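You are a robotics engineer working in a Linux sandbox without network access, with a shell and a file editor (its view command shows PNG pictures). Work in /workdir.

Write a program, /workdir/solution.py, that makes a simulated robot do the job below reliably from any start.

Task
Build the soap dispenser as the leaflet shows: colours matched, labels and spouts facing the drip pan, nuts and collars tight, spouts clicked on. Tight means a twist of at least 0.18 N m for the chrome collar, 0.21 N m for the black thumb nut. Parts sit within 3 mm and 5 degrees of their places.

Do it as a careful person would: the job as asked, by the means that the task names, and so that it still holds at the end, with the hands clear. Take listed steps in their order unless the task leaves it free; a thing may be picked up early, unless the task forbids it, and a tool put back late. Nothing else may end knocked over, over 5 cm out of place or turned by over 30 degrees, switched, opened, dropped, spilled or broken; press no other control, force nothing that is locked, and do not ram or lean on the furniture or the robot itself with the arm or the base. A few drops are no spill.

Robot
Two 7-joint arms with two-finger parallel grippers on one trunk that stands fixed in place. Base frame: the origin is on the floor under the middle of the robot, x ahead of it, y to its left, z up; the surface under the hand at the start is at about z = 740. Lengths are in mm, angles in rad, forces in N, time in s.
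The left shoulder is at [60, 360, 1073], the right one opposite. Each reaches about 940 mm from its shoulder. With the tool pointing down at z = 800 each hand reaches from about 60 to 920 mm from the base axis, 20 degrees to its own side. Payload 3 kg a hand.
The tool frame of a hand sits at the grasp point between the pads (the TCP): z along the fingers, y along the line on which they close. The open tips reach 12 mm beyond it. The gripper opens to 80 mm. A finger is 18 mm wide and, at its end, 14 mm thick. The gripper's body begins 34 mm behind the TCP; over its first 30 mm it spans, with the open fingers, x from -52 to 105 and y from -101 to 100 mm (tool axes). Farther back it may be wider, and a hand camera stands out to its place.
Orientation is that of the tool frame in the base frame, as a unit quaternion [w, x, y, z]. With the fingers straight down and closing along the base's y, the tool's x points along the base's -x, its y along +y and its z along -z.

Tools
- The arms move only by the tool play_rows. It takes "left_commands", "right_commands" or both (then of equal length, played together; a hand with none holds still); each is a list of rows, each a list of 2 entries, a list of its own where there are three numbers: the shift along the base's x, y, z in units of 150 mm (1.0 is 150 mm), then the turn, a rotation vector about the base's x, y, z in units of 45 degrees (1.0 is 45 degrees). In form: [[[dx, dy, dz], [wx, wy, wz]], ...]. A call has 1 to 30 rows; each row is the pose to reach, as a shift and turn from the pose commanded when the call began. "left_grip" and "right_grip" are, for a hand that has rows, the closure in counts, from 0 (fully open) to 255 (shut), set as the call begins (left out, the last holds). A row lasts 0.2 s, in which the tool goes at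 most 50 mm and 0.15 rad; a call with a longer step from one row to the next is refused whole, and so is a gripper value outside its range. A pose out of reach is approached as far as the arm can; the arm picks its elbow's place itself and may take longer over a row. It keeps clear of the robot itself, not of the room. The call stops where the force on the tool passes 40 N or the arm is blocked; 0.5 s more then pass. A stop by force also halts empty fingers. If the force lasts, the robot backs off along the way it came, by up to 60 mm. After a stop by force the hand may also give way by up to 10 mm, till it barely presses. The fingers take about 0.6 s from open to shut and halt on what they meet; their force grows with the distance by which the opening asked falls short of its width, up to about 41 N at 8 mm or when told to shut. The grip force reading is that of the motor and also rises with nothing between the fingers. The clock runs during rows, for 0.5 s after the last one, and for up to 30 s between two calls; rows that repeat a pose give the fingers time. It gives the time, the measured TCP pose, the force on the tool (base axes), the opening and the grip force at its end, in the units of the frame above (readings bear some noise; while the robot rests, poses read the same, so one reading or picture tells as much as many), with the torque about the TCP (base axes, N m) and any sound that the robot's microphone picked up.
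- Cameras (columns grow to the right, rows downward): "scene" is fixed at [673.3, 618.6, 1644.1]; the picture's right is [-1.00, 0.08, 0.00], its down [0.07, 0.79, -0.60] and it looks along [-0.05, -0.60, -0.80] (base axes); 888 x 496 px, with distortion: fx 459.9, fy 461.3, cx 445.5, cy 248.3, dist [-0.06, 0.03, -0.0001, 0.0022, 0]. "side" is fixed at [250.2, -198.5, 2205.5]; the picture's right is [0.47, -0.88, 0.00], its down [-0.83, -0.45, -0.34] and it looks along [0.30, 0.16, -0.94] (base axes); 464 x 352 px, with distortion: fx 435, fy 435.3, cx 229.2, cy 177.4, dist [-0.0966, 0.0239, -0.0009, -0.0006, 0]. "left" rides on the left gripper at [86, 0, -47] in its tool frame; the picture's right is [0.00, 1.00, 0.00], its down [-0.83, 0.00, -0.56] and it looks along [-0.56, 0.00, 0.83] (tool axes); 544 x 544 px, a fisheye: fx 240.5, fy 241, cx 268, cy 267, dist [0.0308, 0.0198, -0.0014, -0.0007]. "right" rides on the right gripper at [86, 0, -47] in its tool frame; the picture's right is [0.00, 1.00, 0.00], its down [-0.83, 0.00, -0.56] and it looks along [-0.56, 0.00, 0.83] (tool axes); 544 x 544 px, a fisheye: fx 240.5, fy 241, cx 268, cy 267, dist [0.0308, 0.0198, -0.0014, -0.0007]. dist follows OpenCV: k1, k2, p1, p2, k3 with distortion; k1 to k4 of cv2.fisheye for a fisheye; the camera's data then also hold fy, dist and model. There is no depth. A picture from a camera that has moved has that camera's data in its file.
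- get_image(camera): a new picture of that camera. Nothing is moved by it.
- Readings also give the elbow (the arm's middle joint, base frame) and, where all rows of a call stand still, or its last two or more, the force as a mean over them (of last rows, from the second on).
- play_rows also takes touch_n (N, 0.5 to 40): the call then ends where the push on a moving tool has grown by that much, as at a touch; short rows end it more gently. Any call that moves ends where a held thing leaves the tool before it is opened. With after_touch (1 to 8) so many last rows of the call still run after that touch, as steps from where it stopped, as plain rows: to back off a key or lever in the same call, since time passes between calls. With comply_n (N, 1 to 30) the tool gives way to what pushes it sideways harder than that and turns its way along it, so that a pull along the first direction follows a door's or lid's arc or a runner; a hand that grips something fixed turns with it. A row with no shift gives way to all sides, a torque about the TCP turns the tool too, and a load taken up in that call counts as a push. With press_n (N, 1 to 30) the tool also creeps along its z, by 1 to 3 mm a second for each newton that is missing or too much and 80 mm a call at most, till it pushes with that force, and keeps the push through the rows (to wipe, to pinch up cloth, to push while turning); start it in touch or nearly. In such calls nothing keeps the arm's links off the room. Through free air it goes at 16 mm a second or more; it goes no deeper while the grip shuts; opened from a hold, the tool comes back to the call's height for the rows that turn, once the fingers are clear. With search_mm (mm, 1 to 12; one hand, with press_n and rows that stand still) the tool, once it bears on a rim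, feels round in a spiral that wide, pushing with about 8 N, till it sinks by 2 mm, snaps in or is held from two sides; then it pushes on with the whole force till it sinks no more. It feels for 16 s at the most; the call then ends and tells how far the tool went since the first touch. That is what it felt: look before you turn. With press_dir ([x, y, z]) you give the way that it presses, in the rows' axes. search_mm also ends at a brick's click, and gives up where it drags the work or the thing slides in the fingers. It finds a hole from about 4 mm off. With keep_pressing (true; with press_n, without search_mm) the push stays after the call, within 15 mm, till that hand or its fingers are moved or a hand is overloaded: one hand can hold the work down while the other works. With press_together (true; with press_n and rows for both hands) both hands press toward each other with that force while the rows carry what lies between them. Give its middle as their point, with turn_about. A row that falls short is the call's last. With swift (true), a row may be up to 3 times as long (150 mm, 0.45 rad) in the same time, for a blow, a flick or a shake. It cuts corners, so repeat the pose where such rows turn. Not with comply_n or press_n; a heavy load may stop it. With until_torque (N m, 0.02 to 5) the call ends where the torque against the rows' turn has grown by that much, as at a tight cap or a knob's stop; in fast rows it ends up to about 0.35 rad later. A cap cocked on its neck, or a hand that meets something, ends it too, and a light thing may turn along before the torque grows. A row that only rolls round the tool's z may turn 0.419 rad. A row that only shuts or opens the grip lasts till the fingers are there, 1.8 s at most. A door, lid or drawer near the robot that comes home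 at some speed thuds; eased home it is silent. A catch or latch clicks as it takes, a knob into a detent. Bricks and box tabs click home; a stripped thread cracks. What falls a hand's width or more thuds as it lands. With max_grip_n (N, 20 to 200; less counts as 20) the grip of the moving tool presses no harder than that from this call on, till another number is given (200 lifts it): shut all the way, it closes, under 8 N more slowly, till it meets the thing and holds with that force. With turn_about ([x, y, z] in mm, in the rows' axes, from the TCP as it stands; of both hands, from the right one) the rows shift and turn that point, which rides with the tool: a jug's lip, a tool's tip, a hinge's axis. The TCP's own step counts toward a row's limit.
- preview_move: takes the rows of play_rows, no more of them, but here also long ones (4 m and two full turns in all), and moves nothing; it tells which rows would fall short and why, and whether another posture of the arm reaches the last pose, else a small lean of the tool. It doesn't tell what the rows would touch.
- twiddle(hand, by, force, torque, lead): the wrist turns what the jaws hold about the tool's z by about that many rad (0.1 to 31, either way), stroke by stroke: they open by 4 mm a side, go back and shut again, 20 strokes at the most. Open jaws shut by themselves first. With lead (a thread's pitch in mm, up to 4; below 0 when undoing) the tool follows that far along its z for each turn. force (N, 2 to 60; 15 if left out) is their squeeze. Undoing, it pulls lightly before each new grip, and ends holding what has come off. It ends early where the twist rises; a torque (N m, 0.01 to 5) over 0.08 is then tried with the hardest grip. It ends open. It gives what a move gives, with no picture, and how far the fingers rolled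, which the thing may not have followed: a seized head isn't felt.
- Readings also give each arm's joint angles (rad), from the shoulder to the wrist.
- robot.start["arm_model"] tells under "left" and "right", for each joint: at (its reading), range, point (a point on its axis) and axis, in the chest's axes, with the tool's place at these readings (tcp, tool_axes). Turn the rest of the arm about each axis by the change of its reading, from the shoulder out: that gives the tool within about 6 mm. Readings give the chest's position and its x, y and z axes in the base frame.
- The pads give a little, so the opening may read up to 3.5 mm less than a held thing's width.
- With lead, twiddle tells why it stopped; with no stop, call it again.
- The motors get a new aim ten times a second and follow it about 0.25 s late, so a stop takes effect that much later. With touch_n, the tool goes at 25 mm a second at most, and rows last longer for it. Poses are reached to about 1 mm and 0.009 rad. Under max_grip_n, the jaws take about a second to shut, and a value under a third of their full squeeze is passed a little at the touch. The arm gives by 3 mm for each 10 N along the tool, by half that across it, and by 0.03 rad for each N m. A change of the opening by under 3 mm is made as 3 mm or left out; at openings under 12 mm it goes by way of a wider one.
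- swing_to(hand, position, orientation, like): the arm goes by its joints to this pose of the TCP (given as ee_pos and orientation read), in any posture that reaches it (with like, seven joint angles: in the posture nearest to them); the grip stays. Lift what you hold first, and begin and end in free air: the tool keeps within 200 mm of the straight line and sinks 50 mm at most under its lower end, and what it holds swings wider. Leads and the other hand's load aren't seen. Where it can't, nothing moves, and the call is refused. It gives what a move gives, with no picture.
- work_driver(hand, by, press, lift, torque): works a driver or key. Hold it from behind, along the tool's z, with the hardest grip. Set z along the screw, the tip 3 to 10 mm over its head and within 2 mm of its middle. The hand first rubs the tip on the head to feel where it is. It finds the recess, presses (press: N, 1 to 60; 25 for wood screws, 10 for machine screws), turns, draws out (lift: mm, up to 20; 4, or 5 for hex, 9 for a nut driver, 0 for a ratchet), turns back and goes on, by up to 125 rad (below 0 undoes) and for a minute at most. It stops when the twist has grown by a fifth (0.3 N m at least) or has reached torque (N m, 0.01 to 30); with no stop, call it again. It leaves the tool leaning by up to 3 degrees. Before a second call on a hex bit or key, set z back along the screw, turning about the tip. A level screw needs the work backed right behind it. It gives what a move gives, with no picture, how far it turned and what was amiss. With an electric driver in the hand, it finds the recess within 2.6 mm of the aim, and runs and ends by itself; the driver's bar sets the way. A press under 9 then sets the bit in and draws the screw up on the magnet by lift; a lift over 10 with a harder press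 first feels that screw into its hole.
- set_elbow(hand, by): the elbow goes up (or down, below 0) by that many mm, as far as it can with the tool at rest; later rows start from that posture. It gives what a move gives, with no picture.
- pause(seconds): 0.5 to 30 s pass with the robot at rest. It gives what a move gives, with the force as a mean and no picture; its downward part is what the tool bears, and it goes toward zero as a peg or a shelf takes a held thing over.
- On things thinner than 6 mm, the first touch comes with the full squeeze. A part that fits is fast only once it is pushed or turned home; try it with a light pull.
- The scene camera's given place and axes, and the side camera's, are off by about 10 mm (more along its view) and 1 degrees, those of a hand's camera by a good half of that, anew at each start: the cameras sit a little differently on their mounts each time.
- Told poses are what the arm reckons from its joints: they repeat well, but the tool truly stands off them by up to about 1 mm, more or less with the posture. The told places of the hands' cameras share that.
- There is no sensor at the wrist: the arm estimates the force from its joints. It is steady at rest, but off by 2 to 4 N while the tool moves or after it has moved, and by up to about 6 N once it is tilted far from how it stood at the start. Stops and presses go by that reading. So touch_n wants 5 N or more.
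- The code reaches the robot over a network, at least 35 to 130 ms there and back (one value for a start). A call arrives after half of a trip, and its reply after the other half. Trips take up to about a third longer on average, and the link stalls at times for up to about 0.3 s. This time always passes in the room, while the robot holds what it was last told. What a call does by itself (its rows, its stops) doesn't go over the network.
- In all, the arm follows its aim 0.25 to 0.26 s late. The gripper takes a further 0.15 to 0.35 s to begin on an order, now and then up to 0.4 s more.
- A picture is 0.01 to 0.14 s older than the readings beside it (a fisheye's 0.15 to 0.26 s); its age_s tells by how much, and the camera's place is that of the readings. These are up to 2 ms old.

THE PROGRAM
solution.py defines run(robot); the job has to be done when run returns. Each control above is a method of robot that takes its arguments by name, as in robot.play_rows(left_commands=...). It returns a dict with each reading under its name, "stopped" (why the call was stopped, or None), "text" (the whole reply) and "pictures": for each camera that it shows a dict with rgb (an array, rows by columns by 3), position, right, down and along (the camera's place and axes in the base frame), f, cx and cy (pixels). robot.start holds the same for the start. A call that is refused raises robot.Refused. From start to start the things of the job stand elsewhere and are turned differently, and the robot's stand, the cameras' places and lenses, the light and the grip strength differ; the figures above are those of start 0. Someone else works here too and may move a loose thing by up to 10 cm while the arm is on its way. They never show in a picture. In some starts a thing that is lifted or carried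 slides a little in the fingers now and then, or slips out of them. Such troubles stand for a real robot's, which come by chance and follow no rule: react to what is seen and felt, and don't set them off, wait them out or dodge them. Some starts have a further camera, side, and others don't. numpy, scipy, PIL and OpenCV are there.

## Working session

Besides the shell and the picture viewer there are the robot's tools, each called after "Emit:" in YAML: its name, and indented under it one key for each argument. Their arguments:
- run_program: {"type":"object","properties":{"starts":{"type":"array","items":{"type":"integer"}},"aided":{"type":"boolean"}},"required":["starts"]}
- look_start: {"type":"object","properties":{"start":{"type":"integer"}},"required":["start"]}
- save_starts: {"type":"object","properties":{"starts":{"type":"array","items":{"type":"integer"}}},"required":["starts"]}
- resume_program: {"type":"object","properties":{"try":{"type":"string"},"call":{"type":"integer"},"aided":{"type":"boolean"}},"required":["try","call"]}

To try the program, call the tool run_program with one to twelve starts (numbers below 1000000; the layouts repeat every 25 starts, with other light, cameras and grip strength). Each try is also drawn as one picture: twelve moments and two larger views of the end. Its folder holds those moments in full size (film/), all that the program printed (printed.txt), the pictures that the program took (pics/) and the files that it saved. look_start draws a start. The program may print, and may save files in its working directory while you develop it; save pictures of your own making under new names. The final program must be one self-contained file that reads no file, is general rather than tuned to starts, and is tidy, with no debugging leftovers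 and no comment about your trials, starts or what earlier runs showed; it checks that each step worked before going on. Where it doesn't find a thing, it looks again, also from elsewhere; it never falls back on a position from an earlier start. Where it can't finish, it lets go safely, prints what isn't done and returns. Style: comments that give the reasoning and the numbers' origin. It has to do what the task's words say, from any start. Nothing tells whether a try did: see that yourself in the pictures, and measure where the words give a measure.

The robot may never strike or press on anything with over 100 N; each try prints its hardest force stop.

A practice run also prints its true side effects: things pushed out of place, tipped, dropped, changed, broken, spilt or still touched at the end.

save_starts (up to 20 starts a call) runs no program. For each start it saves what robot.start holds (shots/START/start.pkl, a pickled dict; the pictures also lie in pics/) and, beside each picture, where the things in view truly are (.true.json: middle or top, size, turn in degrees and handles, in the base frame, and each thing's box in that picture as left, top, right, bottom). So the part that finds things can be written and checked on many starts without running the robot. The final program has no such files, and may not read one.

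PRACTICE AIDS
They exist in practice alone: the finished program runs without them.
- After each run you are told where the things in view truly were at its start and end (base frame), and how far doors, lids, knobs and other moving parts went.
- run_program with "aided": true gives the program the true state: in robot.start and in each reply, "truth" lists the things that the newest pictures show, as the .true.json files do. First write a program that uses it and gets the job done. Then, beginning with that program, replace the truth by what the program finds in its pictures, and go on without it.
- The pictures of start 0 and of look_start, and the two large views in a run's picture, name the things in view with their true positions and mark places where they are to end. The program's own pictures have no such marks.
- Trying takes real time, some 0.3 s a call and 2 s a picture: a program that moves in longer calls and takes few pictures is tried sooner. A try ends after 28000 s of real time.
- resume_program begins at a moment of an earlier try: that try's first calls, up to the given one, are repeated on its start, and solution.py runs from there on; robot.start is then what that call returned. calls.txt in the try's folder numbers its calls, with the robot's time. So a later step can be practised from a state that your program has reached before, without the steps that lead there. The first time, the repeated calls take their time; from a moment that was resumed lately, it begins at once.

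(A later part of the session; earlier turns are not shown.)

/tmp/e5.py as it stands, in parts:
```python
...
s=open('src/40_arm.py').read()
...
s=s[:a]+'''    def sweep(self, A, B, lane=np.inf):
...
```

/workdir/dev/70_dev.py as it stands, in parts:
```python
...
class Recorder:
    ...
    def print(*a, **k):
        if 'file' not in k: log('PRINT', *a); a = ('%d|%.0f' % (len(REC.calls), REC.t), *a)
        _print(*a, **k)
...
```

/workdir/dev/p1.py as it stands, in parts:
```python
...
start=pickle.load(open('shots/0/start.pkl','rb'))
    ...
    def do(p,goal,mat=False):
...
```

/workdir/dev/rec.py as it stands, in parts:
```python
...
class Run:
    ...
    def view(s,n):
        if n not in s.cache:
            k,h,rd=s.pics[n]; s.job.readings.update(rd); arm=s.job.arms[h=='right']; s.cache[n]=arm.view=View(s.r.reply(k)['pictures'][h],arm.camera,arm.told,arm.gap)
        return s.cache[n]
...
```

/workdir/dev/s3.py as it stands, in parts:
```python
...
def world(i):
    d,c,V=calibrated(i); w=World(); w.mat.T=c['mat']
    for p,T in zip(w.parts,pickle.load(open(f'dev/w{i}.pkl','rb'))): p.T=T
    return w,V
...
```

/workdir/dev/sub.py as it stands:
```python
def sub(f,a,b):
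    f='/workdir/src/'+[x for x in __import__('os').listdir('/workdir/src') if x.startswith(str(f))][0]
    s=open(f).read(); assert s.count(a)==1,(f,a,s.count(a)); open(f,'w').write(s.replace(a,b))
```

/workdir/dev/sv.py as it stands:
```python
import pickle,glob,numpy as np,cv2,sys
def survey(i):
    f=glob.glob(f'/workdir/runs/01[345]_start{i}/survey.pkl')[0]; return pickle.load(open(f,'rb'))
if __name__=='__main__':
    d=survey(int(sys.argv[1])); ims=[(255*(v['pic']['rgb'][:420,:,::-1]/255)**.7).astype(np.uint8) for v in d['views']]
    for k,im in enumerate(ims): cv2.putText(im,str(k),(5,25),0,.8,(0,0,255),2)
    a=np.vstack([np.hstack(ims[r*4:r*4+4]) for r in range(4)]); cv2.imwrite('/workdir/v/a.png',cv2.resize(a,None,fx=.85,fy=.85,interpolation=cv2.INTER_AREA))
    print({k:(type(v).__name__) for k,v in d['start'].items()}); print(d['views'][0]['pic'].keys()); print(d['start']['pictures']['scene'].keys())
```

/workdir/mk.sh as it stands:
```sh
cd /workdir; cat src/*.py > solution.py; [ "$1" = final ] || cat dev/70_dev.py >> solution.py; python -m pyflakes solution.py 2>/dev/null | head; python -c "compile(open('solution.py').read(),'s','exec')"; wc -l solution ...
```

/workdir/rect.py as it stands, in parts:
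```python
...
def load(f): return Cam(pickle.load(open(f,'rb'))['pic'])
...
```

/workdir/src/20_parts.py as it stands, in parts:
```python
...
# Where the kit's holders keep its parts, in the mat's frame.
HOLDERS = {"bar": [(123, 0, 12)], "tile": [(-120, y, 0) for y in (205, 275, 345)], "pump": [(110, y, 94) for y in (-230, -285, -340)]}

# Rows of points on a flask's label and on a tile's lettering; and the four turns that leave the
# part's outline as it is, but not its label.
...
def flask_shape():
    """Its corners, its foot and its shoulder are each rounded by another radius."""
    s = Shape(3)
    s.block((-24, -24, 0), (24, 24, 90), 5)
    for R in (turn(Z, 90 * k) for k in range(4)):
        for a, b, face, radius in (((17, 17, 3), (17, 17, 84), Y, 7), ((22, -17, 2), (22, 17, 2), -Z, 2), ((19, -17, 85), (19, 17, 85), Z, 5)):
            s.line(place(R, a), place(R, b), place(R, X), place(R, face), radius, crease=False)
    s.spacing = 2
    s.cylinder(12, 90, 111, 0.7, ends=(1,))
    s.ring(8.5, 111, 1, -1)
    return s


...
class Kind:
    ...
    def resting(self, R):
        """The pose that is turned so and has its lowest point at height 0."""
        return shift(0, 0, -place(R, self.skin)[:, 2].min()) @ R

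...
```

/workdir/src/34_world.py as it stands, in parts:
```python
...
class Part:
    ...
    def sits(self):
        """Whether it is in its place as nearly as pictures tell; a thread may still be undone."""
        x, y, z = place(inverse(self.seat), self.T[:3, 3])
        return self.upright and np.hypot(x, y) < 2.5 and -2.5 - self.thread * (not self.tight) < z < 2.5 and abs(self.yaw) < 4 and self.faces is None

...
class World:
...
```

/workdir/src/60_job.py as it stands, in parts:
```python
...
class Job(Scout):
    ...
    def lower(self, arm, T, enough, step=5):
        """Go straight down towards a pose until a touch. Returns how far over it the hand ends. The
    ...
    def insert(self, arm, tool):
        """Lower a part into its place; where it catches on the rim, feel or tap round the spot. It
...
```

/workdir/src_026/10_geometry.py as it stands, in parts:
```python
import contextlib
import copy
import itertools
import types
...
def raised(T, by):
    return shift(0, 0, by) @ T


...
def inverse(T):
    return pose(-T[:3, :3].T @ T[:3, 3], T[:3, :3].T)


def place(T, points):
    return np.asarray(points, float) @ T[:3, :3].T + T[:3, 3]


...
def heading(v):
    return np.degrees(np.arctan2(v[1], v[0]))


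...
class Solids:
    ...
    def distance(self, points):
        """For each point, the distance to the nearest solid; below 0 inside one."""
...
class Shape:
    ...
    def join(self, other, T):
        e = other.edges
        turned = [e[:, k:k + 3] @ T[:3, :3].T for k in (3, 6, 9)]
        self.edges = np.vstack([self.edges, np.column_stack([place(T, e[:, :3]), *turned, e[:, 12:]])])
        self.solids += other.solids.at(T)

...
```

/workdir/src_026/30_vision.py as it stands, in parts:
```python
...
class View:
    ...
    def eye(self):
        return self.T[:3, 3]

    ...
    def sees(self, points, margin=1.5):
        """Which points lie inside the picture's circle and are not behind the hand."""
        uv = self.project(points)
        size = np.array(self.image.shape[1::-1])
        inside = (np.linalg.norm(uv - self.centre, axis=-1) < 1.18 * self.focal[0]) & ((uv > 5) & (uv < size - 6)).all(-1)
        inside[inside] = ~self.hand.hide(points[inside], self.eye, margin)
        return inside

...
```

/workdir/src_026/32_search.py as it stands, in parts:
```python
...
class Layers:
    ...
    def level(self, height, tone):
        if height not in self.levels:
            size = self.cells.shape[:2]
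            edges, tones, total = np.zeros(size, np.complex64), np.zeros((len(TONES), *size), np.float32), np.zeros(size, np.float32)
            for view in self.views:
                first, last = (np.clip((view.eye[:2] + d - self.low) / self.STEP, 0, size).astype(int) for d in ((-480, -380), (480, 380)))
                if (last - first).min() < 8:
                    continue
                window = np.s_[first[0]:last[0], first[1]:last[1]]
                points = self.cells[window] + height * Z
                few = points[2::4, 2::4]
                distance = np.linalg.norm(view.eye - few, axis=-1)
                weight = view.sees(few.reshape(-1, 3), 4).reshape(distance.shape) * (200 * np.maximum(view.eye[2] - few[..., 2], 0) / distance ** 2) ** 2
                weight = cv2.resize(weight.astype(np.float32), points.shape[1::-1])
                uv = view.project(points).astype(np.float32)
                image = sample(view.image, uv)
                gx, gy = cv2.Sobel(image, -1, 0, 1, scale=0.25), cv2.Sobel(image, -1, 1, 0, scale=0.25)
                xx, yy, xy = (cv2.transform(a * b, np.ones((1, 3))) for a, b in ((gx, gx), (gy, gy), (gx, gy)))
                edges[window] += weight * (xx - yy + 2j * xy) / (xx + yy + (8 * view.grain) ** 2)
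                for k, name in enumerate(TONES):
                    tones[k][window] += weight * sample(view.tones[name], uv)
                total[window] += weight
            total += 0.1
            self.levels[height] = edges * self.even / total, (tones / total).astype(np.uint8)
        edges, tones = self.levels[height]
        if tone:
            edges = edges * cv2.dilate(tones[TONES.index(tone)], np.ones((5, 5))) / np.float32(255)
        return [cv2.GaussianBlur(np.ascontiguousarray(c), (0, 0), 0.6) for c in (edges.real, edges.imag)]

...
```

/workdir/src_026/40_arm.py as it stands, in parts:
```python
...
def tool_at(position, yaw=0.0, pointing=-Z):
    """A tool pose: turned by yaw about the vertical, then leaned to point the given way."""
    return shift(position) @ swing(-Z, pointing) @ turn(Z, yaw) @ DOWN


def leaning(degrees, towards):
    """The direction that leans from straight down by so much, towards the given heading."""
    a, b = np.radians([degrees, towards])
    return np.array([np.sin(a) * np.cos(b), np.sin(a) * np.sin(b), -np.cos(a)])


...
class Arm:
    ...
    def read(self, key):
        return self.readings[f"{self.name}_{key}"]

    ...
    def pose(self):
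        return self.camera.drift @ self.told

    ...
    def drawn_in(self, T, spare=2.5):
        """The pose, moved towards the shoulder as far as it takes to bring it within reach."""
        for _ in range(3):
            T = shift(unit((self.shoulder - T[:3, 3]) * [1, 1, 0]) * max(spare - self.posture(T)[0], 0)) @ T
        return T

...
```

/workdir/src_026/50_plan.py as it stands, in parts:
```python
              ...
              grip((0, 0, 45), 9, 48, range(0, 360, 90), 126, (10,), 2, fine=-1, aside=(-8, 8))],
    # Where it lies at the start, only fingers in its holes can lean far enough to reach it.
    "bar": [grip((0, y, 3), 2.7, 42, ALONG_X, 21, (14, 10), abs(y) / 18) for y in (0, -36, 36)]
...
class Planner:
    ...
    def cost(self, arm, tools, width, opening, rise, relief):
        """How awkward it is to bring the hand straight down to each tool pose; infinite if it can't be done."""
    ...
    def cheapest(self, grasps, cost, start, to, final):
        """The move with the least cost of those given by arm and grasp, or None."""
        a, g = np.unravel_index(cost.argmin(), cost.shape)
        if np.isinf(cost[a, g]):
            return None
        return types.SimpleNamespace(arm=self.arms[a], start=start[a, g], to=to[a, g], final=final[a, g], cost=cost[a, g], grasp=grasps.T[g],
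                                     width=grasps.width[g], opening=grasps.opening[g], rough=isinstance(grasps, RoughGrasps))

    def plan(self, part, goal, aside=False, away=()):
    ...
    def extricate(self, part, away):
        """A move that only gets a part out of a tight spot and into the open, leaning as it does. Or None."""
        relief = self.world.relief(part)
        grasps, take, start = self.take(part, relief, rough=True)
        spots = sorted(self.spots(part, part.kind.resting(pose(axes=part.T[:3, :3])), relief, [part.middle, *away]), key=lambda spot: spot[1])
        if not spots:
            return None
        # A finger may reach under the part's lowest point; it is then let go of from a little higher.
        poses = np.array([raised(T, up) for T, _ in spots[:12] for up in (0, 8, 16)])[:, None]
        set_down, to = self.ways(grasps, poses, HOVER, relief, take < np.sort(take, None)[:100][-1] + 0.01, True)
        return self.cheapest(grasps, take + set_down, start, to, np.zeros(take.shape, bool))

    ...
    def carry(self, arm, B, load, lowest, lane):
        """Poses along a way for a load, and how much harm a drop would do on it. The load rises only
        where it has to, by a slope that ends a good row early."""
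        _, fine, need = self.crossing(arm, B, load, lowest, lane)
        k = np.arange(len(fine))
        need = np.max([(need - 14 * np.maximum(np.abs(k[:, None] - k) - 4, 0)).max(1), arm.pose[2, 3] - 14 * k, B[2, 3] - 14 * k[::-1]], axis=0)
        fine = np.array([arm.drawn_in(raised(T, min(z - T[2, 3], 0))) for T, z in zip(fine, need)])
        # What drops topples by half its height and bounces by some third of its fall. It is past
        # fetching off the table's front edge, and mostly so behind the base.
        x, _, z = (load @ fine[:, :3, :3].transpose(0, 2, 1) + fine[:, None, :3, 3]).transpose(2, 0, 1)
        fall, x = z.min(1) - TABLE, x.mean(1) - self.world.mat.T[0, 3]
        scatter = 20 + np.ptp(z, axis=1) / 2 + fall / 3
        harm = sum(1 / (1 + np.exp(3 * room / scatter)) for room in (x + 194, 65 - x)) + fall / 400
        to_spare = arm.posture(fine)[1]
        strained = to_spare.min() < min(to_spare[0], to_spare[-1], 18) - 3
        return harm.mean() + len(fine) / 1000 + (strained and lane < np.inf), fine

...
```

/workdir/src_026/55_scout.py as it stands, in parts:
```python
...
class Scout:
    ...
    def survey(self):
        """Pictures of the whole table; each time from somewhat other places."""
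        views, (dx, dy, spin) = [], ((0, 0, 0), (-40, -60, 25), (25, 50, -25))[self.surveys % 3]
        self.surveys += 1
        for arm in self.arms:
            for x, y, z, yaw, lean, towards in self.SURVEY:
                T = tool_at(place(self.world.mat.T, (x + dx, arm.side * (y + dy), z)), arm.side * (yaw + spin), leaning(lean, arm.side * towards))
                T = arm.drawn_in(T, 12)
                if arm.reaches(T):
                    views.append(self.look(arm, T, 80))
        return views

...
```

```bash
cd /workdir && cat src/60_job.py
```

```text
# --------------------------------------------------------------------------------------------
# The job.
# --------------------------------------------------------------------------------------------

TOUCH = 6.0                  # N: over the 4 N by which the force reading errs in a move

# A part that catches on a rim is most likely off in the way that pictures tell worst. For each mm
# of the pattern in which it is then tapped: mm along its x and y, and degrees about its z.
TAPS = {"pan": (1, 1.7, 0.3), "grid": (1, 1.7, 0.3), "tile": (1.2, 1, 0.4), "flask": (1, 1, 2)}


class Job(Scout):
    def steps(self):
        """Give each part its place. Returns the parts in the leaflet's order."""
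        w = self.world
        by_side = lambda parts: sorted(parts, key=lambda part: 0 if part.T is None else -part.T[1, 3])
        steps = [(w.pan, w.base, (-70, 0, 0.6)), (w.grid, w.pan, (0, 0, 3.2)),
                 *((tile, w.base, (-35, tile.y, 0)) for tile in w.tiles),
                 *((flask, w.base, (0, flask.y, 0)) for flask in w.flasks), (w.bar, w.base, (0, 0, 90.5)),
                 *((nut, w.base, (0, y, 95.5)) for nut, y in zip(by_side(w.nuts), (POSTS, -POSTS))),
                 *((part, flask, (0, 0, z)) for parts, z in ((by_side(w.pumps), 111), (by_side(w.collars), 99), (w.spouts, 131))
                   for part, flask in zip(parts, w.flasks))]
        for part, host, offset in steps:
            part.host, part.on_host = host, shift(offset)
        return [part for part, _, _ in steps]

    def build(self):
        world = self.world
        self.begin()
        if self.missing():                 # what stands where isn't known could be knocked over
            self.search_table(self.survey())
        self.find(world.base)
        world.base.placed = True
        order = self.steps()
        # The step that is due is always the first one not done, so what gets knocked out is put back.
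        for _ in range(len(order) + 6):
            to_come = [part for part in order if not part.done]
            if to_come:
                self.bring(to_come[0], to_come)
            else:
                self.review(world.base.middle)
                if all(part.done for part in order):
                    return

    def bring(self, part, to_come=(), away=()):
        """Put a part in its place and make it fast, in as many moves as that takes. Given points
        to keep away from, only set it aside."""
        troubles = []
        for _ in range(20):
            try:
                if self.advance(part, to_come, away):
                    return
            except (Trouble, self.robot.Refused) as trouble:
                print(f"{part.name}: {trouble}")
                self.let_go()
                troubles.append(type(trouble))
                if len(troubles) == 8 or troubles.count(Missing) == 3:
                    break
        raise Trouble(f"the {part.name} could not be put in its place")

    def advance(self, part, to_come, away):
        """Do the next thing that a part needs. Returns whether that was the last for now."""
        if not len(away) and not part.host.placed:               # that has to be put right first
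            return True
        self.find(part)
        if not part.inspected and not part.placed and (part.misses or not part.upright):
            self.inspect(part)
        if part.faces is not None and not len(away):
            self.look_for_label(part)
        # A part that only fell into its place may be caught just over it: it is put in anew.
        part.placed = part.placed or (part.fitted and part.sits)
        if part.placed and part.thread and not part.tight:
            self.tighten(part)
        if part.done:
            return True
        if part.placed:                    # a spout that came loose or points askew is put on anew
            part.placed, part.fitted, part.leeway = False, False, min(part.leeway + 0.5, 4.5)
        if part.kind.name in ("flask", "pump"):                  # these are what gets in the hand's way
            self.make_room(to_come)
        # What leans is set on its foot first, and so is a part whose label is still hidden.
        move = self.next_move(part, len(away) or part.faces is not None or (part.kind.stands and not part.upright), away)
        if not move:
            return False
        try:
            if not self.approach(part, move):
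                return False
            self.pick(part, move)
            if move.final:
                self.rake(move.arm, to_come)
                self.fit_in(part, move)
            else:
                self.set_down(move.arm, move.to)
        except (Trouble, self.robot.Refused) as trouble:
            if not isinstance(trouble, Slip):                    # another grip may do better
                part.misses.append(move.start @ move.grasp)
            raise
        return len(away) > 0 or part.done

    # ---- Making room

    def effort(self, part, *without):
        """How awkward it is to take a part where it is; infinite if it can't be done."""
        return self.planner.take(part, self.world.relief(part, *without))[1].min()

    def make_room(self, to_come):
        """Set aside now what the hand could no longer get at when its turn comes."""
        for k, part in enumerate(to_come[1:], 1):
            if part.T is None and part.last is not None:
                self.review(place(part.last, part.kind.middle))
            if part.T is not None:
                with self.world.supposing({other: other.seat for other in to_come[:k]}):
                    shut_in = np.isinf(self.effort(part))
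                if shut_in and np.isfinite(self.effort(part)):
                    self.bring(part, away=[part.middle])

    def next_move(self, part, aside, away):
        """A move for the part; a loose part that lies on it or is in the way is set aside first."""
        for other in self.world.loose(part):
            on_it = other.middle[2] > part.middle[2] and Relief(part.solids).at(other.middle) > 0
            if on_it and self.planner.plan(other, other.seat, True, [part.middle]):
                self.bring(other, away=[part.middle])
                return None
        move = self.planner.plan(part, part.seat, aside, away)
        if move:
            return move
        gaps = {other: other.solids.distance(part.middle[None])[0] for other in self.world.loose(part)}
        near = [other for other in sorted(gaps, key=gaps.get)[:5] if gaps[other] < 125]
        # First its neighbours, alone or together; then what may take up the room to set it down in.
        for groups in ([[other] for other in near] + [near[:k] for k in range(2, len(near) + 1)],
                       [[other] for other in gaps if other not in near]):
            options = []
            for group in groups:
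                with self.world.supposing(dict.fromkeys(group)):
                    if freed := self.planner.plan(part, part.seat, aside, away):
                        options.append((freed.cost + Planner.STAGE * len(group), freed.to, group))
            for _, to, group in sorted(options, key=lambda option: option[0]):
                needed = np.concatenate([place(T, part.kind.skin[::len(part.kind.skin) // 20]) for T in (part.T, to)])
                for other in group:
                    if self.planner.plan(other, other.seat, True, needed):
                        self.bring(other, away=needed)
                        return None
        if move := self.planner.extricate(part, away):
            return move
        part.ghosts.append(part.middle)
        part.lose()
        raise Trouble("no hand can get at it")

    def rake(self, arm, to_come):
        """With a pump in hand, push out into the open what stands in too tight a nook for a hand."""
        world = self.world
        for part in world.loose() if arm.part in world.pumps else ():
            if part in to_come and part.kind.radius < 45 and np.isinf(self.effort(part, *world.loose())):
                for _ in range(6):
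                    push = self.effort(part, *world.loose()) > 7 and self.planner.push(arm, part)
                    if not push:
                        break
                    self.travel(arm, raised(push[0], 35))
                    if self.lower(arm, push[0], 1.5) < 3:
                        arm.line(push[1], 5, touch_n=TOUCH)
                    arm.line(raised(arm.pose, 45), DESCENT, rest=2)
                    if not arm.holding:
                        raise Slip()
                    view = self.look(arm)
                    self.check_hold(arm, view)
                    self.inspect(part, [view])

    # ---- Taking

    def lower(self, arm, T, enough, step=5):
        """Go straight down towards a pose until a touch. Returns how far over it the hand ends. The
        force reading can err by as much as a touch, so one that comes too early is tried again."""
        for _ in range(5):
            before = arm.pose[2, 3]
            stopped = arm.line(T, step, touch_n=TOUCH)
            short = arm.pose[2, 3] - T[2, 3]
            if arm.part and not arm.holding:
                raise Slip()
            if not stopped and short > 1.5:                      # it bears on something: ease off
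                arm.play([raised(arm.pose, short - 0.5)])
            if not stopped or short <= enough or before - arm.pose[2, 3] < 0.8:
                break
        return short

    def approach(self, part, move):
        """Go over the part and look again. Returns whether the planned move still holds."""
        world, view = self.world, self.look(move.arm, raised(move.start @ move.grasp, HOVER), move.opening)
        # One picture tells distance and turn poorly; the earlier ones make up for that.
        views = [view, *part.views]
        T = world.refine(part, part.T, views, FLAT, CLOSE_UP)[1]
        T = max([T] + [world.refine(part, T @ repeat, views, FLAT, (3, 2, 1.5))[1] for repeat in part.kind.repeats],
                key=lambda fitted: world.evidence(part, fitted, [view]))
        if part.kind.fold == 0 and part.upright:                 # a round part keeps the turn it was given
            T = shift(T[:3, 3] - part.T[:3, 3]) @ part.T
        evidence, moved = world.evidence(part, T, [view]), part.off(T)
        if not part.inspected and (evidence < 1.2 * part.kind.seen or moved > 3):
            part.T = T if evidence > 1.2 * part.kind.seen else part.T
            self.inspect(part)
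            return False
        if evidence < part.kind.seen:      # it was seen from close by a moment ago: the fingers hide it
            return True
        move.start, part.T = T @ inverse(part.T) @ move.start, T
        return moved < 3.5

    def pick(self, part, move):
        arm, tool = move.arm, move.start @ move.grasp
        arm.width, rise = move.width, self.planner.rise(part, part.T, self.world.relief(part)) + 10
        arm.line(raised(tool, HOVER - 8))
        blocked = self.lower(arm, tool, 1.5) > 2.5
        if not blocked:
            arm.grip(0, max_grip_n=200)
            if move.rough:                 # the pads square it up, which makes it narrower
                arm.width = min(arm.width, arm.gap + 1)
        if blocked or not arm.holding:
            gap = arm.gap
            arm.grip(move.opening)
            arm.line(raised(arm.pose, HOVER), DESCENT)
            part.ghosts.append(part.middle)
            part.lose()
            raise Trouble("the hand met something on its way down" if blocked else f"the jaws shut to {gap} mm, not {move.width}")
        # The pads centre the part and square it up; along them it stays as it was seen.
        x, _, z, _, tip, _ = unscrew(inverse(arm.pose) @ tool)
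        arm.part, arm.hold, arm.origin = part, screw(np.array([x, 0, z, 0, tip, 0])) @ inverse(move.grasp), move.start
        if part in self.world.spouts and apart(move.start, part.seat)[0] < 5:
            arm.roll(12, 6, -90)           # a twist as it rises by 3 mm undoes its click; a pull could lift the base
        part.last, part.T, part.turned, part.ghosts = part.T, None, 0.0, []
        part.fitted = part.felt = part.tight = False
        arm.line(raised(arm.pose, rise), DESCENT)
        if not arm.holding:
            raise Slip()

    # ---- Putting

    def check_hold(self, arm, view):
        """A part may have slid down or tipped between the pads; held by its round body or neck, a
        spout or a flask may also have swivelled."""
        part, T = arm.part, arm.pose @ arm.hold
        closing = arm.pose[:3, 1]
        axes = np.transpose([unit(np.cross(closing, Z)), closing, unit(np.cross(np.cross(closing, Z), closing))])
        swivel = 12 * (part.kind.name in ("spout", "flask") and arm.width < 30)
        tip = 5 if part.kind.radius > 45 else 1                  # a picture tells that only of a long part
        how = [view], (0.7, 0.3, 4, 0.3, tip, 0.5), CLOSE_UP, pose(arm.pose[:3, 3], axes)
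        # One fit follows a slide of some 3 mm; after 16 mm little is left between the pads.
        fits = [self.world.refine_swivelled(part, raised(T, -slide), swivel, *how) for slide in range(0, 17, 4)]
        evidence, seen = max(fits, key=lambda result: result[0] - 0.04 * (result is not fits[0]))
        with self.world.supposing({part: T}):
            if part.off(seen) > 1.5 and evidence > max(self.world.evidence(part, T, [view]) + 0.1, part.kind.seen):
                arm.hold = inverse(arm.pose) @ seen

    def check_host(self, part, view):
        """Whether the place for a part is still about where it was. One picture doesn't tell the
        base's place better than several did; a flask or the pan has play, and is fitted anew."""
        world = self.world
        evidence, T = world.refine_base([view])
        moved = np.linalg.norm(place(T @ inverse(world.base.T), part.seat[:3, 3]) - part.seat[:3, 3])
        if part.host is not world.base:
            sign, T = world.refine(part.host, part.host.T, [view], (1, 1, 0.1, 0.1, 0.1, 1))
            world.move(part.host, T if sign > part.host.kind.seen else part.host.T)
        return evidence > 0.15 and moved < 7

    def release(self, arm):
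        """Open and rise straight. The part is taken to be where the hand held it."""
        part, T = arm.part, arm.pose @ arm.hold
        arm.grip(min(max(arm.width + 12, 13), 80))
        arm.part, part.T, part.views, part.inspected = None, T, [], False
        arm.line(arm.drawn_in(raised(arm.pose, HOVER)), DESCENT, rest=2)

    def set_down(self, arm, T):
        part = arm.part
        rise = self.planner.rise(part, T, self.world.relief()) + 20
        self.check_hold(arm, self.look(arm, raised(T @ inverse(arm.hold), rise)))
        tool = T @ inverse(arm.hold)
        arm.line(raised(tool, rise - 3))
        if abs(T[2, 2]) > 0.99 and not part.kind.stands:         # into a holder
            self.insert(arm, tool)
        else:
            self.lower(arm, raised(tool, -7), 10)
        self.release(arm)
        fallen = part.kind.levelled(part.T)                      # let go of on its edge, it falls onto its nearest side
        part.T = raised(fallen, place(T, part.kind.skin)[:, 2].min() - place(fallen, part.kind.skin)[:, 2].min())

    def insert(self, arm, tool):
        """Lower a part into its place; where it catches on the rim, feel or tap round the spot. It
        is in once it is well under the rim: it may have slid down a few mm in the fingers."""
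        kind = arm.part.kind
        self.lower(arm, raised(tool, kind.entry + 3), 1)
        taps = [(0, 0, 0)] + [(radius, 180 + 60 * k + 30 * ring, spin) for ring, radius in enumerate((1.1, 2.2))
                              for k, spin in enumerate((0, 1, -1, 0, -1, 1))]
        for radius, towards, spin in taps:
            x, y, degrees = radius * np.r_[leaning(90, towards)[:2], spin] * TAPS.get(kind.name, (1, 1, 0))
            aim = tool @ arm.hold @ shift(x, y, 0) @ turn(Z, degrees) @ inverse(arm.hold)
            if radius:                     # what is to be turned has to be clear of the rim
                height = max(arm.pose[2, 3] + 3, aim[2, 3] + (kind.entry + 1) * (kind.name in TAPS))
                lifted, above = (raised(T, height - T[2, 3]) for T in (arm.pose, aim))
                arm.play([lifted] + between(lifted, above))
            # A pan or a grid that catches at one end tips in the fingers, which then get within 2 or 4.5 mm.
            over, allowed = self.lower(arm, raised(aim, -7), 9, 3) - 7, {"pan": 1.5, "grid": 3, "bar": 5}.get(kind.name, min(kind.entry / 2, 10))
            # Feeling round bears on the rim all the while, which only a nut on its post stands well.
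            if not radius and allowed <= over < kind.entry + 5 and kind.name == "nut":
                arm.play([raised(arm.pose, 1)])
                arm.part.felt = True
                if arm.feel():
                    allowed = kind.entry - 1
                over = arm.pose[2, 3] - tool[2, 3]
            if over < allowed and arm.holding:
                return True
        return False

    def snap(self, arm, tool):
        """Put a spout on its stem and push it home. That takes about 12 N, by which the arm gives some 7 mm."""
        arm.heard = ""
        if self.insert(arm, tool):
            home = raised(arm.pose, tool[2, 3] - arm.pose[2, 3])
            for deep in (raised(home, -8), raised(home, -12)):
                if not arm.clicked:
                    arm.play(between(arm.pose, deep, 3) + [deep] + between(deep, home, 6), touch_n=24)
        return arm.clicked

    def fit_in(self, part, move):
        arm, spin = move.arm, inverse(part.seat) @ move.to
        rise = self.planner.rise(part, part.seat, self.world.relief()) + 18
        view = self.look(arm, raised(part.seat @ spin @ inverse(arm.hold), rise))
        self.check_hold(arm, view)
        with self.world.supposing({part: arm.pose @ arm.hold}):                  # it hides what is behind it
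            as_known = self.check_host(part, view)
        if as_known or part.retried:
            tool = part.seat @ spin @ inverse(arm.hold)
            arm.line(raised(tool, rise - 4))
            if self.snap(arm, tool) if part in self.world.spouts else self.insert(arm, tool):
                self.release(arm)
                part.fitted, part.tight = True, part in self.world.spouts and arm.clicked
                return self.verify(part, [self.look(arm)])
            arm.line(raised(tool, rise), DESCENT)
        self.let_go()
        self.measure_hosts(part)
        part.retried = True
        raise Trouble("it does not go in" if as_known else "its place is not as it was seen before")

    def verify(self, part, views):
        """See that a part sits in its place: from over it and, where that leaves a doubt, from all round."""
        world, part.T = self.world, part.seat
        evidence, T = world.refine_swivelled(part, part.seat, 9 * (part in world.spouts), views, SNUG)
        if evidence < part.kind.seen or part.felt or part in (world.pan, world.grid, *world.tiles):
            views = self.close_ups(part)
            self.confirm([world.base], views)
            evidence, T = world.refine_swivelled(part, part.seat, 60 * (part in world.spouts), views, SNUG)
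            if self.perched(part, views) | self.perched(part.host, views):
                raise Trouble("it is caught on the rim")
        # A tile's slot has edges like its own, so for it more is asked than for the other parts.
        if evidence > (1.3 if part in world.tiles else 0.8) * part.kind.seen:
            part.T = T
        elif not part.tight:               # a click tells more than a poor picture
            part.lose()
            raise Trouble("it does not sit in its place")
        if part.kind.label is not None:
            bare, weight = world.label_shares(part, views)[0]
            if weight < 0.15 or bare > 0.2 * weight:
                bare, weight = world.label_shares(part, views + self.look_at_face(part, part.T))[0]
            if weight > 0.08 and bare > 0.26 * weight:
                part.lose()
                raise Trouble("its label is not in front")
        part.placed = True

    def let_go(self):
        """After trouble: put back what is still held, and note what is not."""
        for arm in self.arms:
            part = arm.part
            if part and arm.holding:
                try:
                    self.set_down(arm, arm.origin)
                except (Trouble, self.robot.Refused) as trouble:
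                    print(f"{part.name}: {trouble}")
            if arm.part:
                self.release(arm)
                part.lose()

    # ---- Screwing

    def stroke(self, arm, thread, most, torque):
        """Shut on a threaded part, turn it by up to so much, and let go. Returns how far the hand
        turned and whether the part held against the torque (N m), or None for no part."""
        start, arm.width = arm.twist(arm.pose), thread.width
        # At this squeeze the pads slip at some 0.6 N m: well over what is asked, and no thread strips.
        arm.grip(0, max_grip_n=30)
        found = arm.holding
        held = found and bool(arm.roll(most, 20, thread.pitch, until_torque=torque))
        if held:                           # slowly on, till the pads slip
            arm.roll(30, 4, thread.pitch)
        turned = start - arm.twist(arm.pose)
        arm.grip(thread.width + 10)
        return (turned, held) if found else None

    def tighten(self, part):
        """Turn a nut or a collar, stroke by stroke, until it has held against the fingers four times."""
        thread = THREADS[part.kind.name]
        aim = tool_at(place(part.seat, (0, 0, thread.height - thread.sink)))
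        arm = max(self.arms, key=lambda arm: arm.posture(aim)[0])
        first = arm.side * np.degrees(arm.last_joint.mean()) + 125
        tool = aim @ turn(Z, arm.twist(aim) - first)
        self.look(arm, arm.drawn_in(raised(tool, HOVER - 15)), thread.width + 12)
        found, held = self.lower(arm, tool, 1.5) < 2.5, 0
        while found and held < 4 and part.turned < thread.turn + 1500:
            at = first - arm.twist(arm.pose)
            if at > 170:
                arm.roll(-at, 23, thread.pitch)
                at = 0
                if apart(arm.pose, tool)[0] > 0.8:
                    arm.play([tool])
            # The torque reading is rough: on the way down only a high one is heeded, and a stroke
            # that isn't stopped there shows that the stops before it meant nothing.
            torque = 0.35 if part.turned < thread.turn - 100 else thread.twist + 0.04
            if found := self.stroke(arm, thread, 240 - at, torque):
                part.turned += found[0]
                held = held + 1 if found[1] else held * (part.turned > thread.turn)
        # One that binds before its thread is run down is cocked, and is taken off again.
        part.tight = held == 4 and part.turned > 0.8 * thread.turn
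        if found and not part.tight:
            for _ in range(2):             # a nut's turns are too many for one call
                by = np.radians(min(part.turned, thread.turn) / 2 + 45)
                self.readings.update(self.robot.twiddle(hand=arm.name, by=-by, lead=-thread.pitch))
            arm.grip(thread.width + 10)
            part.fitted = False
        arm.line(arm.drawn_in(raised(arm.pose, HOVER - 15)), DESCENT)
        if not part.tight:
            part.lose()
            self.measure_hosts(part)
            raise Trouble("it does not run down its thread" if found else "the fingers do not find it on its thread")
        part.T = part.seat


def run(robot):
    cv2.setNumThreads(1)
    job = Job(robot)
    try:
        job.build()
    except (Trouble, robot.Refused) as trouble:
        print(f"Stopped: {trouble}.")
        job.let_go()
    for arm in job.arms:
        with contextlib.suppress(Trouble, robot.Refused):
            job.park(arm)
    undone = [part.name for part in job.world.parts if not part.done and part is not job.world.leaflet]
    print("Not done: " + ", ".join(undone) + "." if undone else "The dispenser is built.")
```

```bash
cd /workdir && cp -r src src_028b && python - <<'EOF'
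import sys
sys.path.insert(0,'dev')
from sub import sub
sub(10, "import contextlib\nimport copy\n", '''"""Builds the three-flask soap dispenser of the leaflet with a two-armed robot.

The hands' cameras survey the table, and edge models of the parts are fitted to their pictures. The
parts then go on in the leaflet's order: pan, grid, name tiles, flasks, locking bar, thumb nuts,
pumps, collars, spouts. For each one a hand and a grip are planned, by way of a place on the mat
where no single grip will do. A part is looked at again before it is taken, in the hand, and in its
place. One that was moved or dropped is searched for and taken again.
"""

import contextlib
import copy
''')
sub(50, "# Where it lies at the start, only fingers in its holes can lean far enough to reach it.", "# On its rests it lies so far off that only fingers in its holes can lean enough to reach it.")
sub(20, '''HOLDERS = {"bar": [(123, 0, 12)], "tile": [(-120, y, 0) for y in (205, 275, 345)], "pump": [(110, y, 94) for y in (-230, -285, -340)]}''',
'''HOLDERS = {"bar": [(123, 0, 12)],
           "tile": [(-120, y, 0) for y in (205, 275, 345)],
           "pump": [(110, y, 94) for y in (-230, -285, -340)]}''')
sub(20, '''for a, b, face, radius in (((17, 17, 3), (17, 17, 84), Y, 7), ((22, -17, 2), (22, 17, 2), -Z, 2), ((19, -17, 85), (19, 17, 85), Z, 5)):''',
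'''for a, b, face, radius in (((17, 17, 3), (17, 17, 84), Y, 7), ((22, -17, 2), (22, 17, 2), -Z, 2),
                                   ((19, -17, 85), (19, 17, 85), Z, 5)):''')
sub(32, '''                weight = view.sees(few.reshape(-1, 3), 4).reshape(distance.shape) * (200 * np.maximum(view.eye[2] - few[..., 2], 0) / distance ** 2) ** 2
''', '''                sharpness = (200 * np.maximum(view.eye[2] - few[..., 2], 0) / distance ** 2) ** 2
                weight = view.sees(few.reshape(-1, 3), 4).reshape(distance.shape) * sharpness
''')
sub(34, '''        return self.upright and np.hypot(x, y) < 2.5 and -2.5 - self.thread * (not self.tight) < z < 2.5 and abs(self.yaw) < 4 and self.faces is None''',
'''        return (self.upright and np.hypot(x, y) < 2.5 and -2.5 - self.thread * (not self.tight) < z < 2.5
                and abs(self.yaw) < 4 and self.faces is None)''')
sub(50, '''        return types.SimpleNamespace(arm=self.arms[a], start=start[a, g], to=to[a, g], final=final[a, g], cost=cost[a, g], grasp=grasps.T[g],
                                     width=grasps.width[g], opening=grasps.opening[g], rough=isinstance(grasps, RoughGrasps))''',
'''        return types.SimpleNamespace(arm=self.arms[a], start=start[a, g], to=to[a, g], final=final[a, g], cost=cost[a, g],
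                                     grasp=grasps.T[g], width=grasps.width[g], opening=grasps.opening[g],
                                     rough=isinstance(grasps, RoughGrasps))''')
sub(50, '''        spots = sorted(self.spots(part, part.kind.resting(pose(axes=part.T[:3, :3])), relief, [part.middle, *away]), key=lambda spot: spot[1])
''', '''        rest = part.kind.resting(pose(axes=part.T[:3, :3]))
        spots = sorted(self.spots(part, rest, relief, [part.middle, *away]), key=lambda spot: spot[1])
''')
sub(50, '''        need = np.max([(need - 14 * np.maximum(np.abs(k[:, None] - k) - 4, 0)).max(1), arm.pose[2, 3] - 14 * k, B[2, 3] - 14 * k[::-1]], axis=0)
''', '''        sloped = (need - 14 * np.maximum(np.abs(k[:, None] - k) - 4, 0)).max(1)
        need = np.max([sloped, arm.pose[2, 3] - 14 * k, B[2, 3] - 14 * k[::-1]], axis=0)
''')
sub(55, '''                T = tool_at(place(self.world.mat.T, (x + dx, arm.side * (y + dy), z)), arm.side * (yaw + spin), leaning(lean, arm.side * towards))
                T = arm.drawn_in(T, 12)
''', '''                point = place(self.world.mat.T, (x + dx, arm.side * (y + dy), z))
                T = arm.drawn_in(tool_at(point, arm.side * (yaw + spin), leaning(lean, arm.side * towards)), 12)
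''')
sub(60, '''            # A pan or a grid that catches at one end tips in the fingers, which then get within 2 or 4.5 mm.
            over, allowed = self.lower(arm, raised(aim, -7), 9, 3) - 7, {"pan": 1.5, "grid": 3, "bar": 5}.get(kind.name, min(kind.entry / 2, 10))
''', '''            over = self.lower(arm, raised(aim, -7), 9, 3) - 7
            # A pan or a grid that catches at one end tips in the fingers, which then get within 2 or 4.5 mm.
            allowed = {"pan": 1.5, "grid": 3, "bar": 5}.get(kind.name, min(kind.entry / 2, 10))
''')
EOF
bash mk.sh final; awk 'length>132 {print FILENAME": "FNR": "length}' src/*.py; time python dev/fake.py 3
```

```text
2549 solution.py
src/32_search.py: 46: 135
src/32_search.py: 54: 133
src/32_search.py: 56: 139
src/34_world.py: 50: 139
src/34_world.py: 121: 134
src/34_world.py: 359: 134
src/34_world.py: 362: 133
src/34_world.py: 370: 134
src/50_plan.py: 103: 133
src/50_plan.py: 187: 135
src/50_plan.py: 195: 140
src/50_plan.py: 219: 135
src/50_plan.py: 243: 133
src/50_plan.py: 257: 140
src/50_plan.py: 268: 134
src/55_scout.py: 163: 133
src/55_scout.py: 197: 134
3 t 1079 calls 531 cpu 60 (8.0, 498, ['approach', 'advance']) spoR* barR* flaL* nutL*
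real	1m1.140s
user	1m4.405s
sys	0m0.816s
```

```bash
cd /workdir && cat dev/env.py && cat > dev/lay.py <<'EOF'
exec(open('/workdir/dev/env.py').read())
cal=pickle.load(open('dev/cal.pkl','rb'))
w=World()
print([p.name for p in w.parts])
for i in range(25):
    M=cal[i]['mat']; Ts=pickle.load(open(f'dev/w{i}.pkl','rb'))
    out=[]
    for p,T in zip(w.parts,Ts):
        if p.kind.name in ('base','bar','tile','pump'): continue
        if T is None: out.append(p.kind.name[:2]+' None'); continue
        L=inverse(M)@T
        out.append('%s(%d,%d,%d)'%(p.kind.name[:2],L[0,3],L[1,3],heading(L[:3,0])) if p.kind.fold else '%s(%d,%d)'%(p.kind.name[:2],L[0,3],L[1,3]))
    print(i,M[:2,3].round(),round(heading(M[:3,0]),1),' '.join(out))
EOF
python dev/lay.py
```

```text
import sys,time,pickle,glob,types
sys.path[:0]=['/workdir','/workdir/dev']
for f in sorted(glob.glob('/workdir/src/[1-5]*.py')): exec(compile(open(f).read(),f,'exec'))
from sv import survey
cv2.setNumThreads(1); np.set_printoptions(precision=2,suppress=True,linewidth=160)
def load_views(i):
    d=survey(i); cams={'left':Camera(),'right':Camera()}
    return d,cams,[View(v['pic'],cams[v['hand']],v['pose'],v['gap']) for v in d['views']]
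def overlay(v,items,scale=4,pad=12,gamma=.7,others=Solids(),box=None):
    pts=[v.contour(sh,T,others)[1] for sh,T in items]; uv=np.concatenate(pts)
    if not len(uv): return np.zeros((10,10,3),np.uint8)
    lo=np.maximum(uv.min(0)-pad,0).astype(int); hi=np.minimum(uv.max(0)+pad,543).astype(int)
    if box is not None: lo,hi=np.array(box[:2]),np.array(box[2:])
    if scale>20: scale=scale/max(hi-lo)
    im=(255*np.clip(v.image[lo[1]:hi[1],lo[0]:hi[0],::-1]/255,0,1)**gamma).astype(np.uint8); im=cv2.resize(im,None,fx=scale,fy=scale,interpolation=cv2.INTER_CUBIC)
    for p in uv: cv2.circle(im,tuple((((p-lo+.5)*scale-.5)*16).astype(int)),13,(0,0,255),-1,cv2.LINE_AA,4)
    return im
def mosaic(ims,W=1600):
    rows=[];cur=[]
    for i in ims:
        i=i[:,:W]
        if sum(c.shape[1]+3 for c in cur)+i.shape[1]>W and cur: rows.append(cur);cur=[]
        cur.append(i)
    rows.append(cur); out=[]
    for r in rows:
        h=max(i.shape[0] for i in r); x=np.hstack([cv2.copyMakeBorder(i,0,h-i.shape[0]+3,0,3,0) for i in r]); out.append(cv2.copyMakeBorder(x,0,0,0,max(0,W+3-x.shape[1]),0)[:,:W+3])
    return np.vstack(out)
def label(im,t):
    im=np.ascontiguousarray(im); cv2.putText(im,str(t),(3,13),0,.42,(0,0,0),3); cv2.putText(im,str(t),(3,13),0,.42,(0,255,255),1); return im
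def ortho(views,z,x0,x1,y0,y1,step=1.,power=3):
    xs=np.arange(x1,x0,-step); ys=np.arange(y1,y0,-step); P=np.stack([*np.meshgrid(xs,ys,indexing='ij'),np.full((len(xs),len(ys)),z)],-1)
    acc=0;W=1e-30
    for v in views:
        c=P[::6,::6]; m=cv2.resize(v.sees(c.reshape(-1,3),5).reshape(c.shape[:2]).astype(np.float32),P.shape[1::-1])>.99
        d=P-v.eye; r=np.linalg.norm(d,axis=-1); w=(m*(-d[...,2]/r*200/r).clip(0)**power)[...,None]
        acc=acc+w*sample(v.image,v.project(P)); W=W+w
    return (255*np.clip(acc/W/255,0,1)**.8).astype(np.uint8)[...,::-1]
def calibrated(i):
    d,cams,V=load_views(i); c=pickle.load(open('/workdir/dev/cal.pkl','rb'))[i]
    for h in cams: cams[h].mount,cams[h].drift=c['mount'][h],c['drift'][h]
    for v,e in zip(V,d['views']): v.hand=hand_solids(e['gap']).only(slice(0,5)).at(v.camera.drift@e['pose'])
    return d,c,V
['base', 'bar', 'leaflet', 'green tile', 'orange tile', 'purple tile', 'pump', 'pump', 'pump', 'green flask', 'orange flask', 'purple flask', 'pan', 'grid', 'green spout', 'orange spout', 'purple spout', 'nut', 'nut', 'collar', 'collar', 'collar']
0 [748. -60.] 0.0 le(223,58,-6) fl(43,287,65) fl(104,354,-1) fl(37,201,81) pa(-125,0,0) gr(-74,-388,0) sp(-166,-342,-104) sp(-12,-198,32) sp(53,-441,-173) nu(-83,244) nu(137,289) co(-145,415) co(22,369) co(-63,386)
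1 [748. -60.] -0.0 le(225,42,0) fl(105,279,90) fl(-29,422,4) fl(46,205,24) pa(-125,0,0) gr(-137,-346,151) sp(9,-307,84) sp(-2,-199,3) sp(118,-438,71) nu(-150,417) nu(-44,239) co(32,406) co(101,368) co(-167,332)
2 [748. -59.] 0.0 le(210,81,-9) fl(107,245,38) fl(52,371,72) fl(210,356,4) pa(-147,36,168) gr(-81,-263,173) sp(9,-280,127) sp(25,-215,0) sp(-42,-425,66) nu(-76,413) nu(-154,253) co(25,209) co(-55,228) co(-16,388)
3 [748. -60.] 0.0 le(199,-69,2) fl(128,332,53) fl(11,424,57) fl(203,282,98) pa(-131,66,161) gr(-76,-266,3) sp(60,-369,31) sp(-130,-73,103) sp(-13,-471,-179) nu(-129,423) nu(-157,263) co(76,227) co(24,210) co(24,339)
4 [748. -60.] 0.0 le(209,-20,-1) fl(113,219,89) fl(58,346,81) fl(175,292,46) pa(-125,0,0) gr(-120,-260,0) sp(74,-476,155) sp(55,-196,40) sp(0,-435,-66) nu(-31,423) nu(-43,368) co(-23,238) co(50,215) co(-167,251)
5 [748. -60.] -0.0 le(217,-47,8) fl(145,306,44) fl(-64,227,41) fl(105,205,0) pa(-137,-18,15) gr(-119,-259,0) sp(26,-445,-33) sp(-23,-216,1) sp(2,-347,-76) nu(-72,296) nu(-79,409) co(-15,418) co(25,210) co(-159,268)
6 [748. -60.] -0.0 le(204,20,-9) fl(-89,416,5) fl(143,357,3) fl(70,205,49) pa(-106,1,178) gr(-120,-259,0) sp(52,-373,-16) sp(-3,-195,103) sp(-78,-378,3) nu(-67,268) nu(-167,270) co(138,227) co(73,325) co(-42,357)
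7 [748.  -9.] 0.0 le(208,79,2) fl(20,223,50) fl(-40,399,154) fl(141,197,17) pa(-125,0,0) gr(-154,-344,175) sp(-164,-205,164) sp(51,-208,-1) sp(126,-429,35) nu(-49,327) nu(93,279) co(25,423) co(31,353) co(82,380)
8 [748. -59.] -0.0 le(212,59,-3) fl(105,279,1) fl(105,354,89) fl(105,204,-1) pa(-137,56,8) gr(-107,-350,23) sp(130,-441,97) sp(74,-234,-89) sp(66,-440,-63) nu(-56,427) nu(-158,276) co(-157,214) co(-37,347) co(20,394)
9 [748.  -9.] 0.0 le(198,119,-2) fl(-73,227,81) fl(104,354,0) fl(105,203,1) pa(-124,0,0) gr(-133,-255,9) sp(-49,-395,10) sp(-15,-188,14) sp(49,-254,87) nu(-163,411) nu(-41,385) co(-104,413) co(27,426) co(128,270)
10 [748.  -9.] 0.1 le(213,113,-10) fl(-58,241,67) fl(136,350,4) fl(124,195,33) pa(-124,0,0) gr(-118,-341,166) sp(104,-391,113) sp(43,-231,-86) sp(14,-316,166) nu(58,217) nu(-167,328) co(-142,419) co(71,275) co(-167,248)
11 [748. -59.] 0.1 le(213,21,1) fl(105,279,1) fl(31,283,8) fl(130,203,23) pa(-165,26,174) gr(-144,-232,21) sp(142,-452,4) sp(64,-228,-92) sp(-106,-361,130) nu(57,359) nu(-148,328) co(-50,243) co(-54,361) co(-160,210)
12 [ 748. -110.] 0.0 le(201,34,0) fl(104,280,1) fl(104,355,0) fl(185,296,56) pa(-145,-39,176) gr(107,-398,88) sp(-22,-361,72) sp(-76,-228,-24) sp(-164,-287,89) nu(-44,254) nu(37,263) co(13,314) co(18,409) co(-46,363)
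13 [748. -11.] 0.0 le(222,1,-1) fl(88,212,27) fl(97,291,21) fl(180,329,57) pa(-125,0,0) gr(-102,-382,102) sp(-12,-459,72) sp(-35,-214,-144) sp(-75,-261,50) nu(-46,410) nu(-38,340) co(2,286) co(-56,209) co(-160,276)
14 [748. -59.] 0.0 le(213,46,0) fl(-138,426,22) fl(150,350,47) fl(116,191,15) pa(-114,49,178) gr(-118,-230,-1) sp(19,-464,-103) sp(54,-206,89) sp(-54,-255,177) nu(-34,207) nu(-64,360) co(42,271) co(0,364) co(-39,273)
15 [ 748. -109.] 0.0 le(223,21,8) fl(-74,229,74) fl(-13,342,4) fl(135,206,17) pa(-126,54,173) gr(-136,-330,169) sp(44,-424,-178) sp(28,-235,-119) sp(7,-334,158) nu(53,217) nu(-158,386) co(0,223) co(-75,365) co(-158,273)
16 [748. -61.] 0.0 le(200,-10,6) fl(37,225,-3) fl(-56,346,17) fl(180,362,30) pa(-125,0,0) gr(-90,-302,0) sp(55,-397,-97) sp(62,-209,0) sp(0,-471,38) nu(-143,423) nu(18,374) co(130,210) co(-44,419) co(-155,289)
17 [748. -60.] 0.1 le(226,18,0) fl(-67,272,68) fl(-65,362,83) fl(186,308,122) pa(-130,33,175) gr(-71,-386,10) sp(90,-419,76) sp(24,-214,0) sp(20,-481,-106) nu(104,370) nu(102,221) co(22,323) co(32,411) co(-158,207)
18 [ 748. -110.] -0.1 le(223,29,9) fl(47,267,15) fl(136,346,5) fl(133,203,50) pa(-140,-50,164) gr(-98,-277,88) sp(-73,-376,0) sp(24,-215,0) sp(70,-253,-89) nu(75,379) nu(50,328) co(-137,414) co(-48,385) co(13,391)
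19 [ 748. -159.] -0.0 le(193,80,-2) fl(-50,324,39) fl(-50,233,9) fl(53,198,55) pa(-124,0,0) gr(-134,-214,157) sp(53,-385,-35) sp(-17,-211,-41) sp(-66,-402,9) nu(18,417) nu(-158,311) co(24,339) co(81,342) co(-128,414)
20 [748.  39.] -0.1 le(197,-57,3) fl(104,280,1) fl(131,347,21) fl(104,205,0) pa(-125,0,0) gr(-119,-259,0) sp(-76,-432,-102) sp(-18,-200,161) sp(44,-447,7) nu(15,385) nu(-156,319) co(29,262) co(-26,258) co(-40,366)
21 [749. -60.] 0.0 le(196,-73,-5) fl(137,256,31) fl(104,354,0) fl(183,344,63) pa(-125,0,0) gr(-101,-251,0) sp(-9,-444,158) sp(85,-187,-166) sp(51,-309,7) nu(-161,420) nu(-18,228) co(3,297) co(-64,363) co(-2,398)
22 [748.  40.] -0.1 le(216,-25,10) fl(104,280,2) fl(52,365,51) fl(104,205,0) pa(-124,-1,0) gr(-113,-358,14) sp(-21,-391,126) sp(-54,-224,-173) sp(126,-476,-19) nu(-172,232) nu(-51,371) co(11,272) co(24,210) co(-78,212)
23 [749. -59.] -0.0 le(195,12,3) fl(105,279,1) fl(136,376,66) fl(211,296,20) pa(-125,0,0) gr(-145,-361,162) sp(-30,-371,96) sp(-29,-217,-61) sp(37,-325,-100) nu(5,400) nu(143,224) co(24,210) co(-31,248) co(-77,358)
24 [749.  -9.] 0.1 le(198,34,0) fl(-42,319,35) fl(105,354,89) fl(122,193,16) pa(-159,-49,0) gr(-74,-337,67) sp(47,-382,89) sp(41,-186,86) sp(95,-443,116) nu(-166,420) nu(-59,418) co(44,322) co(25,209) co(-164,254)
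```

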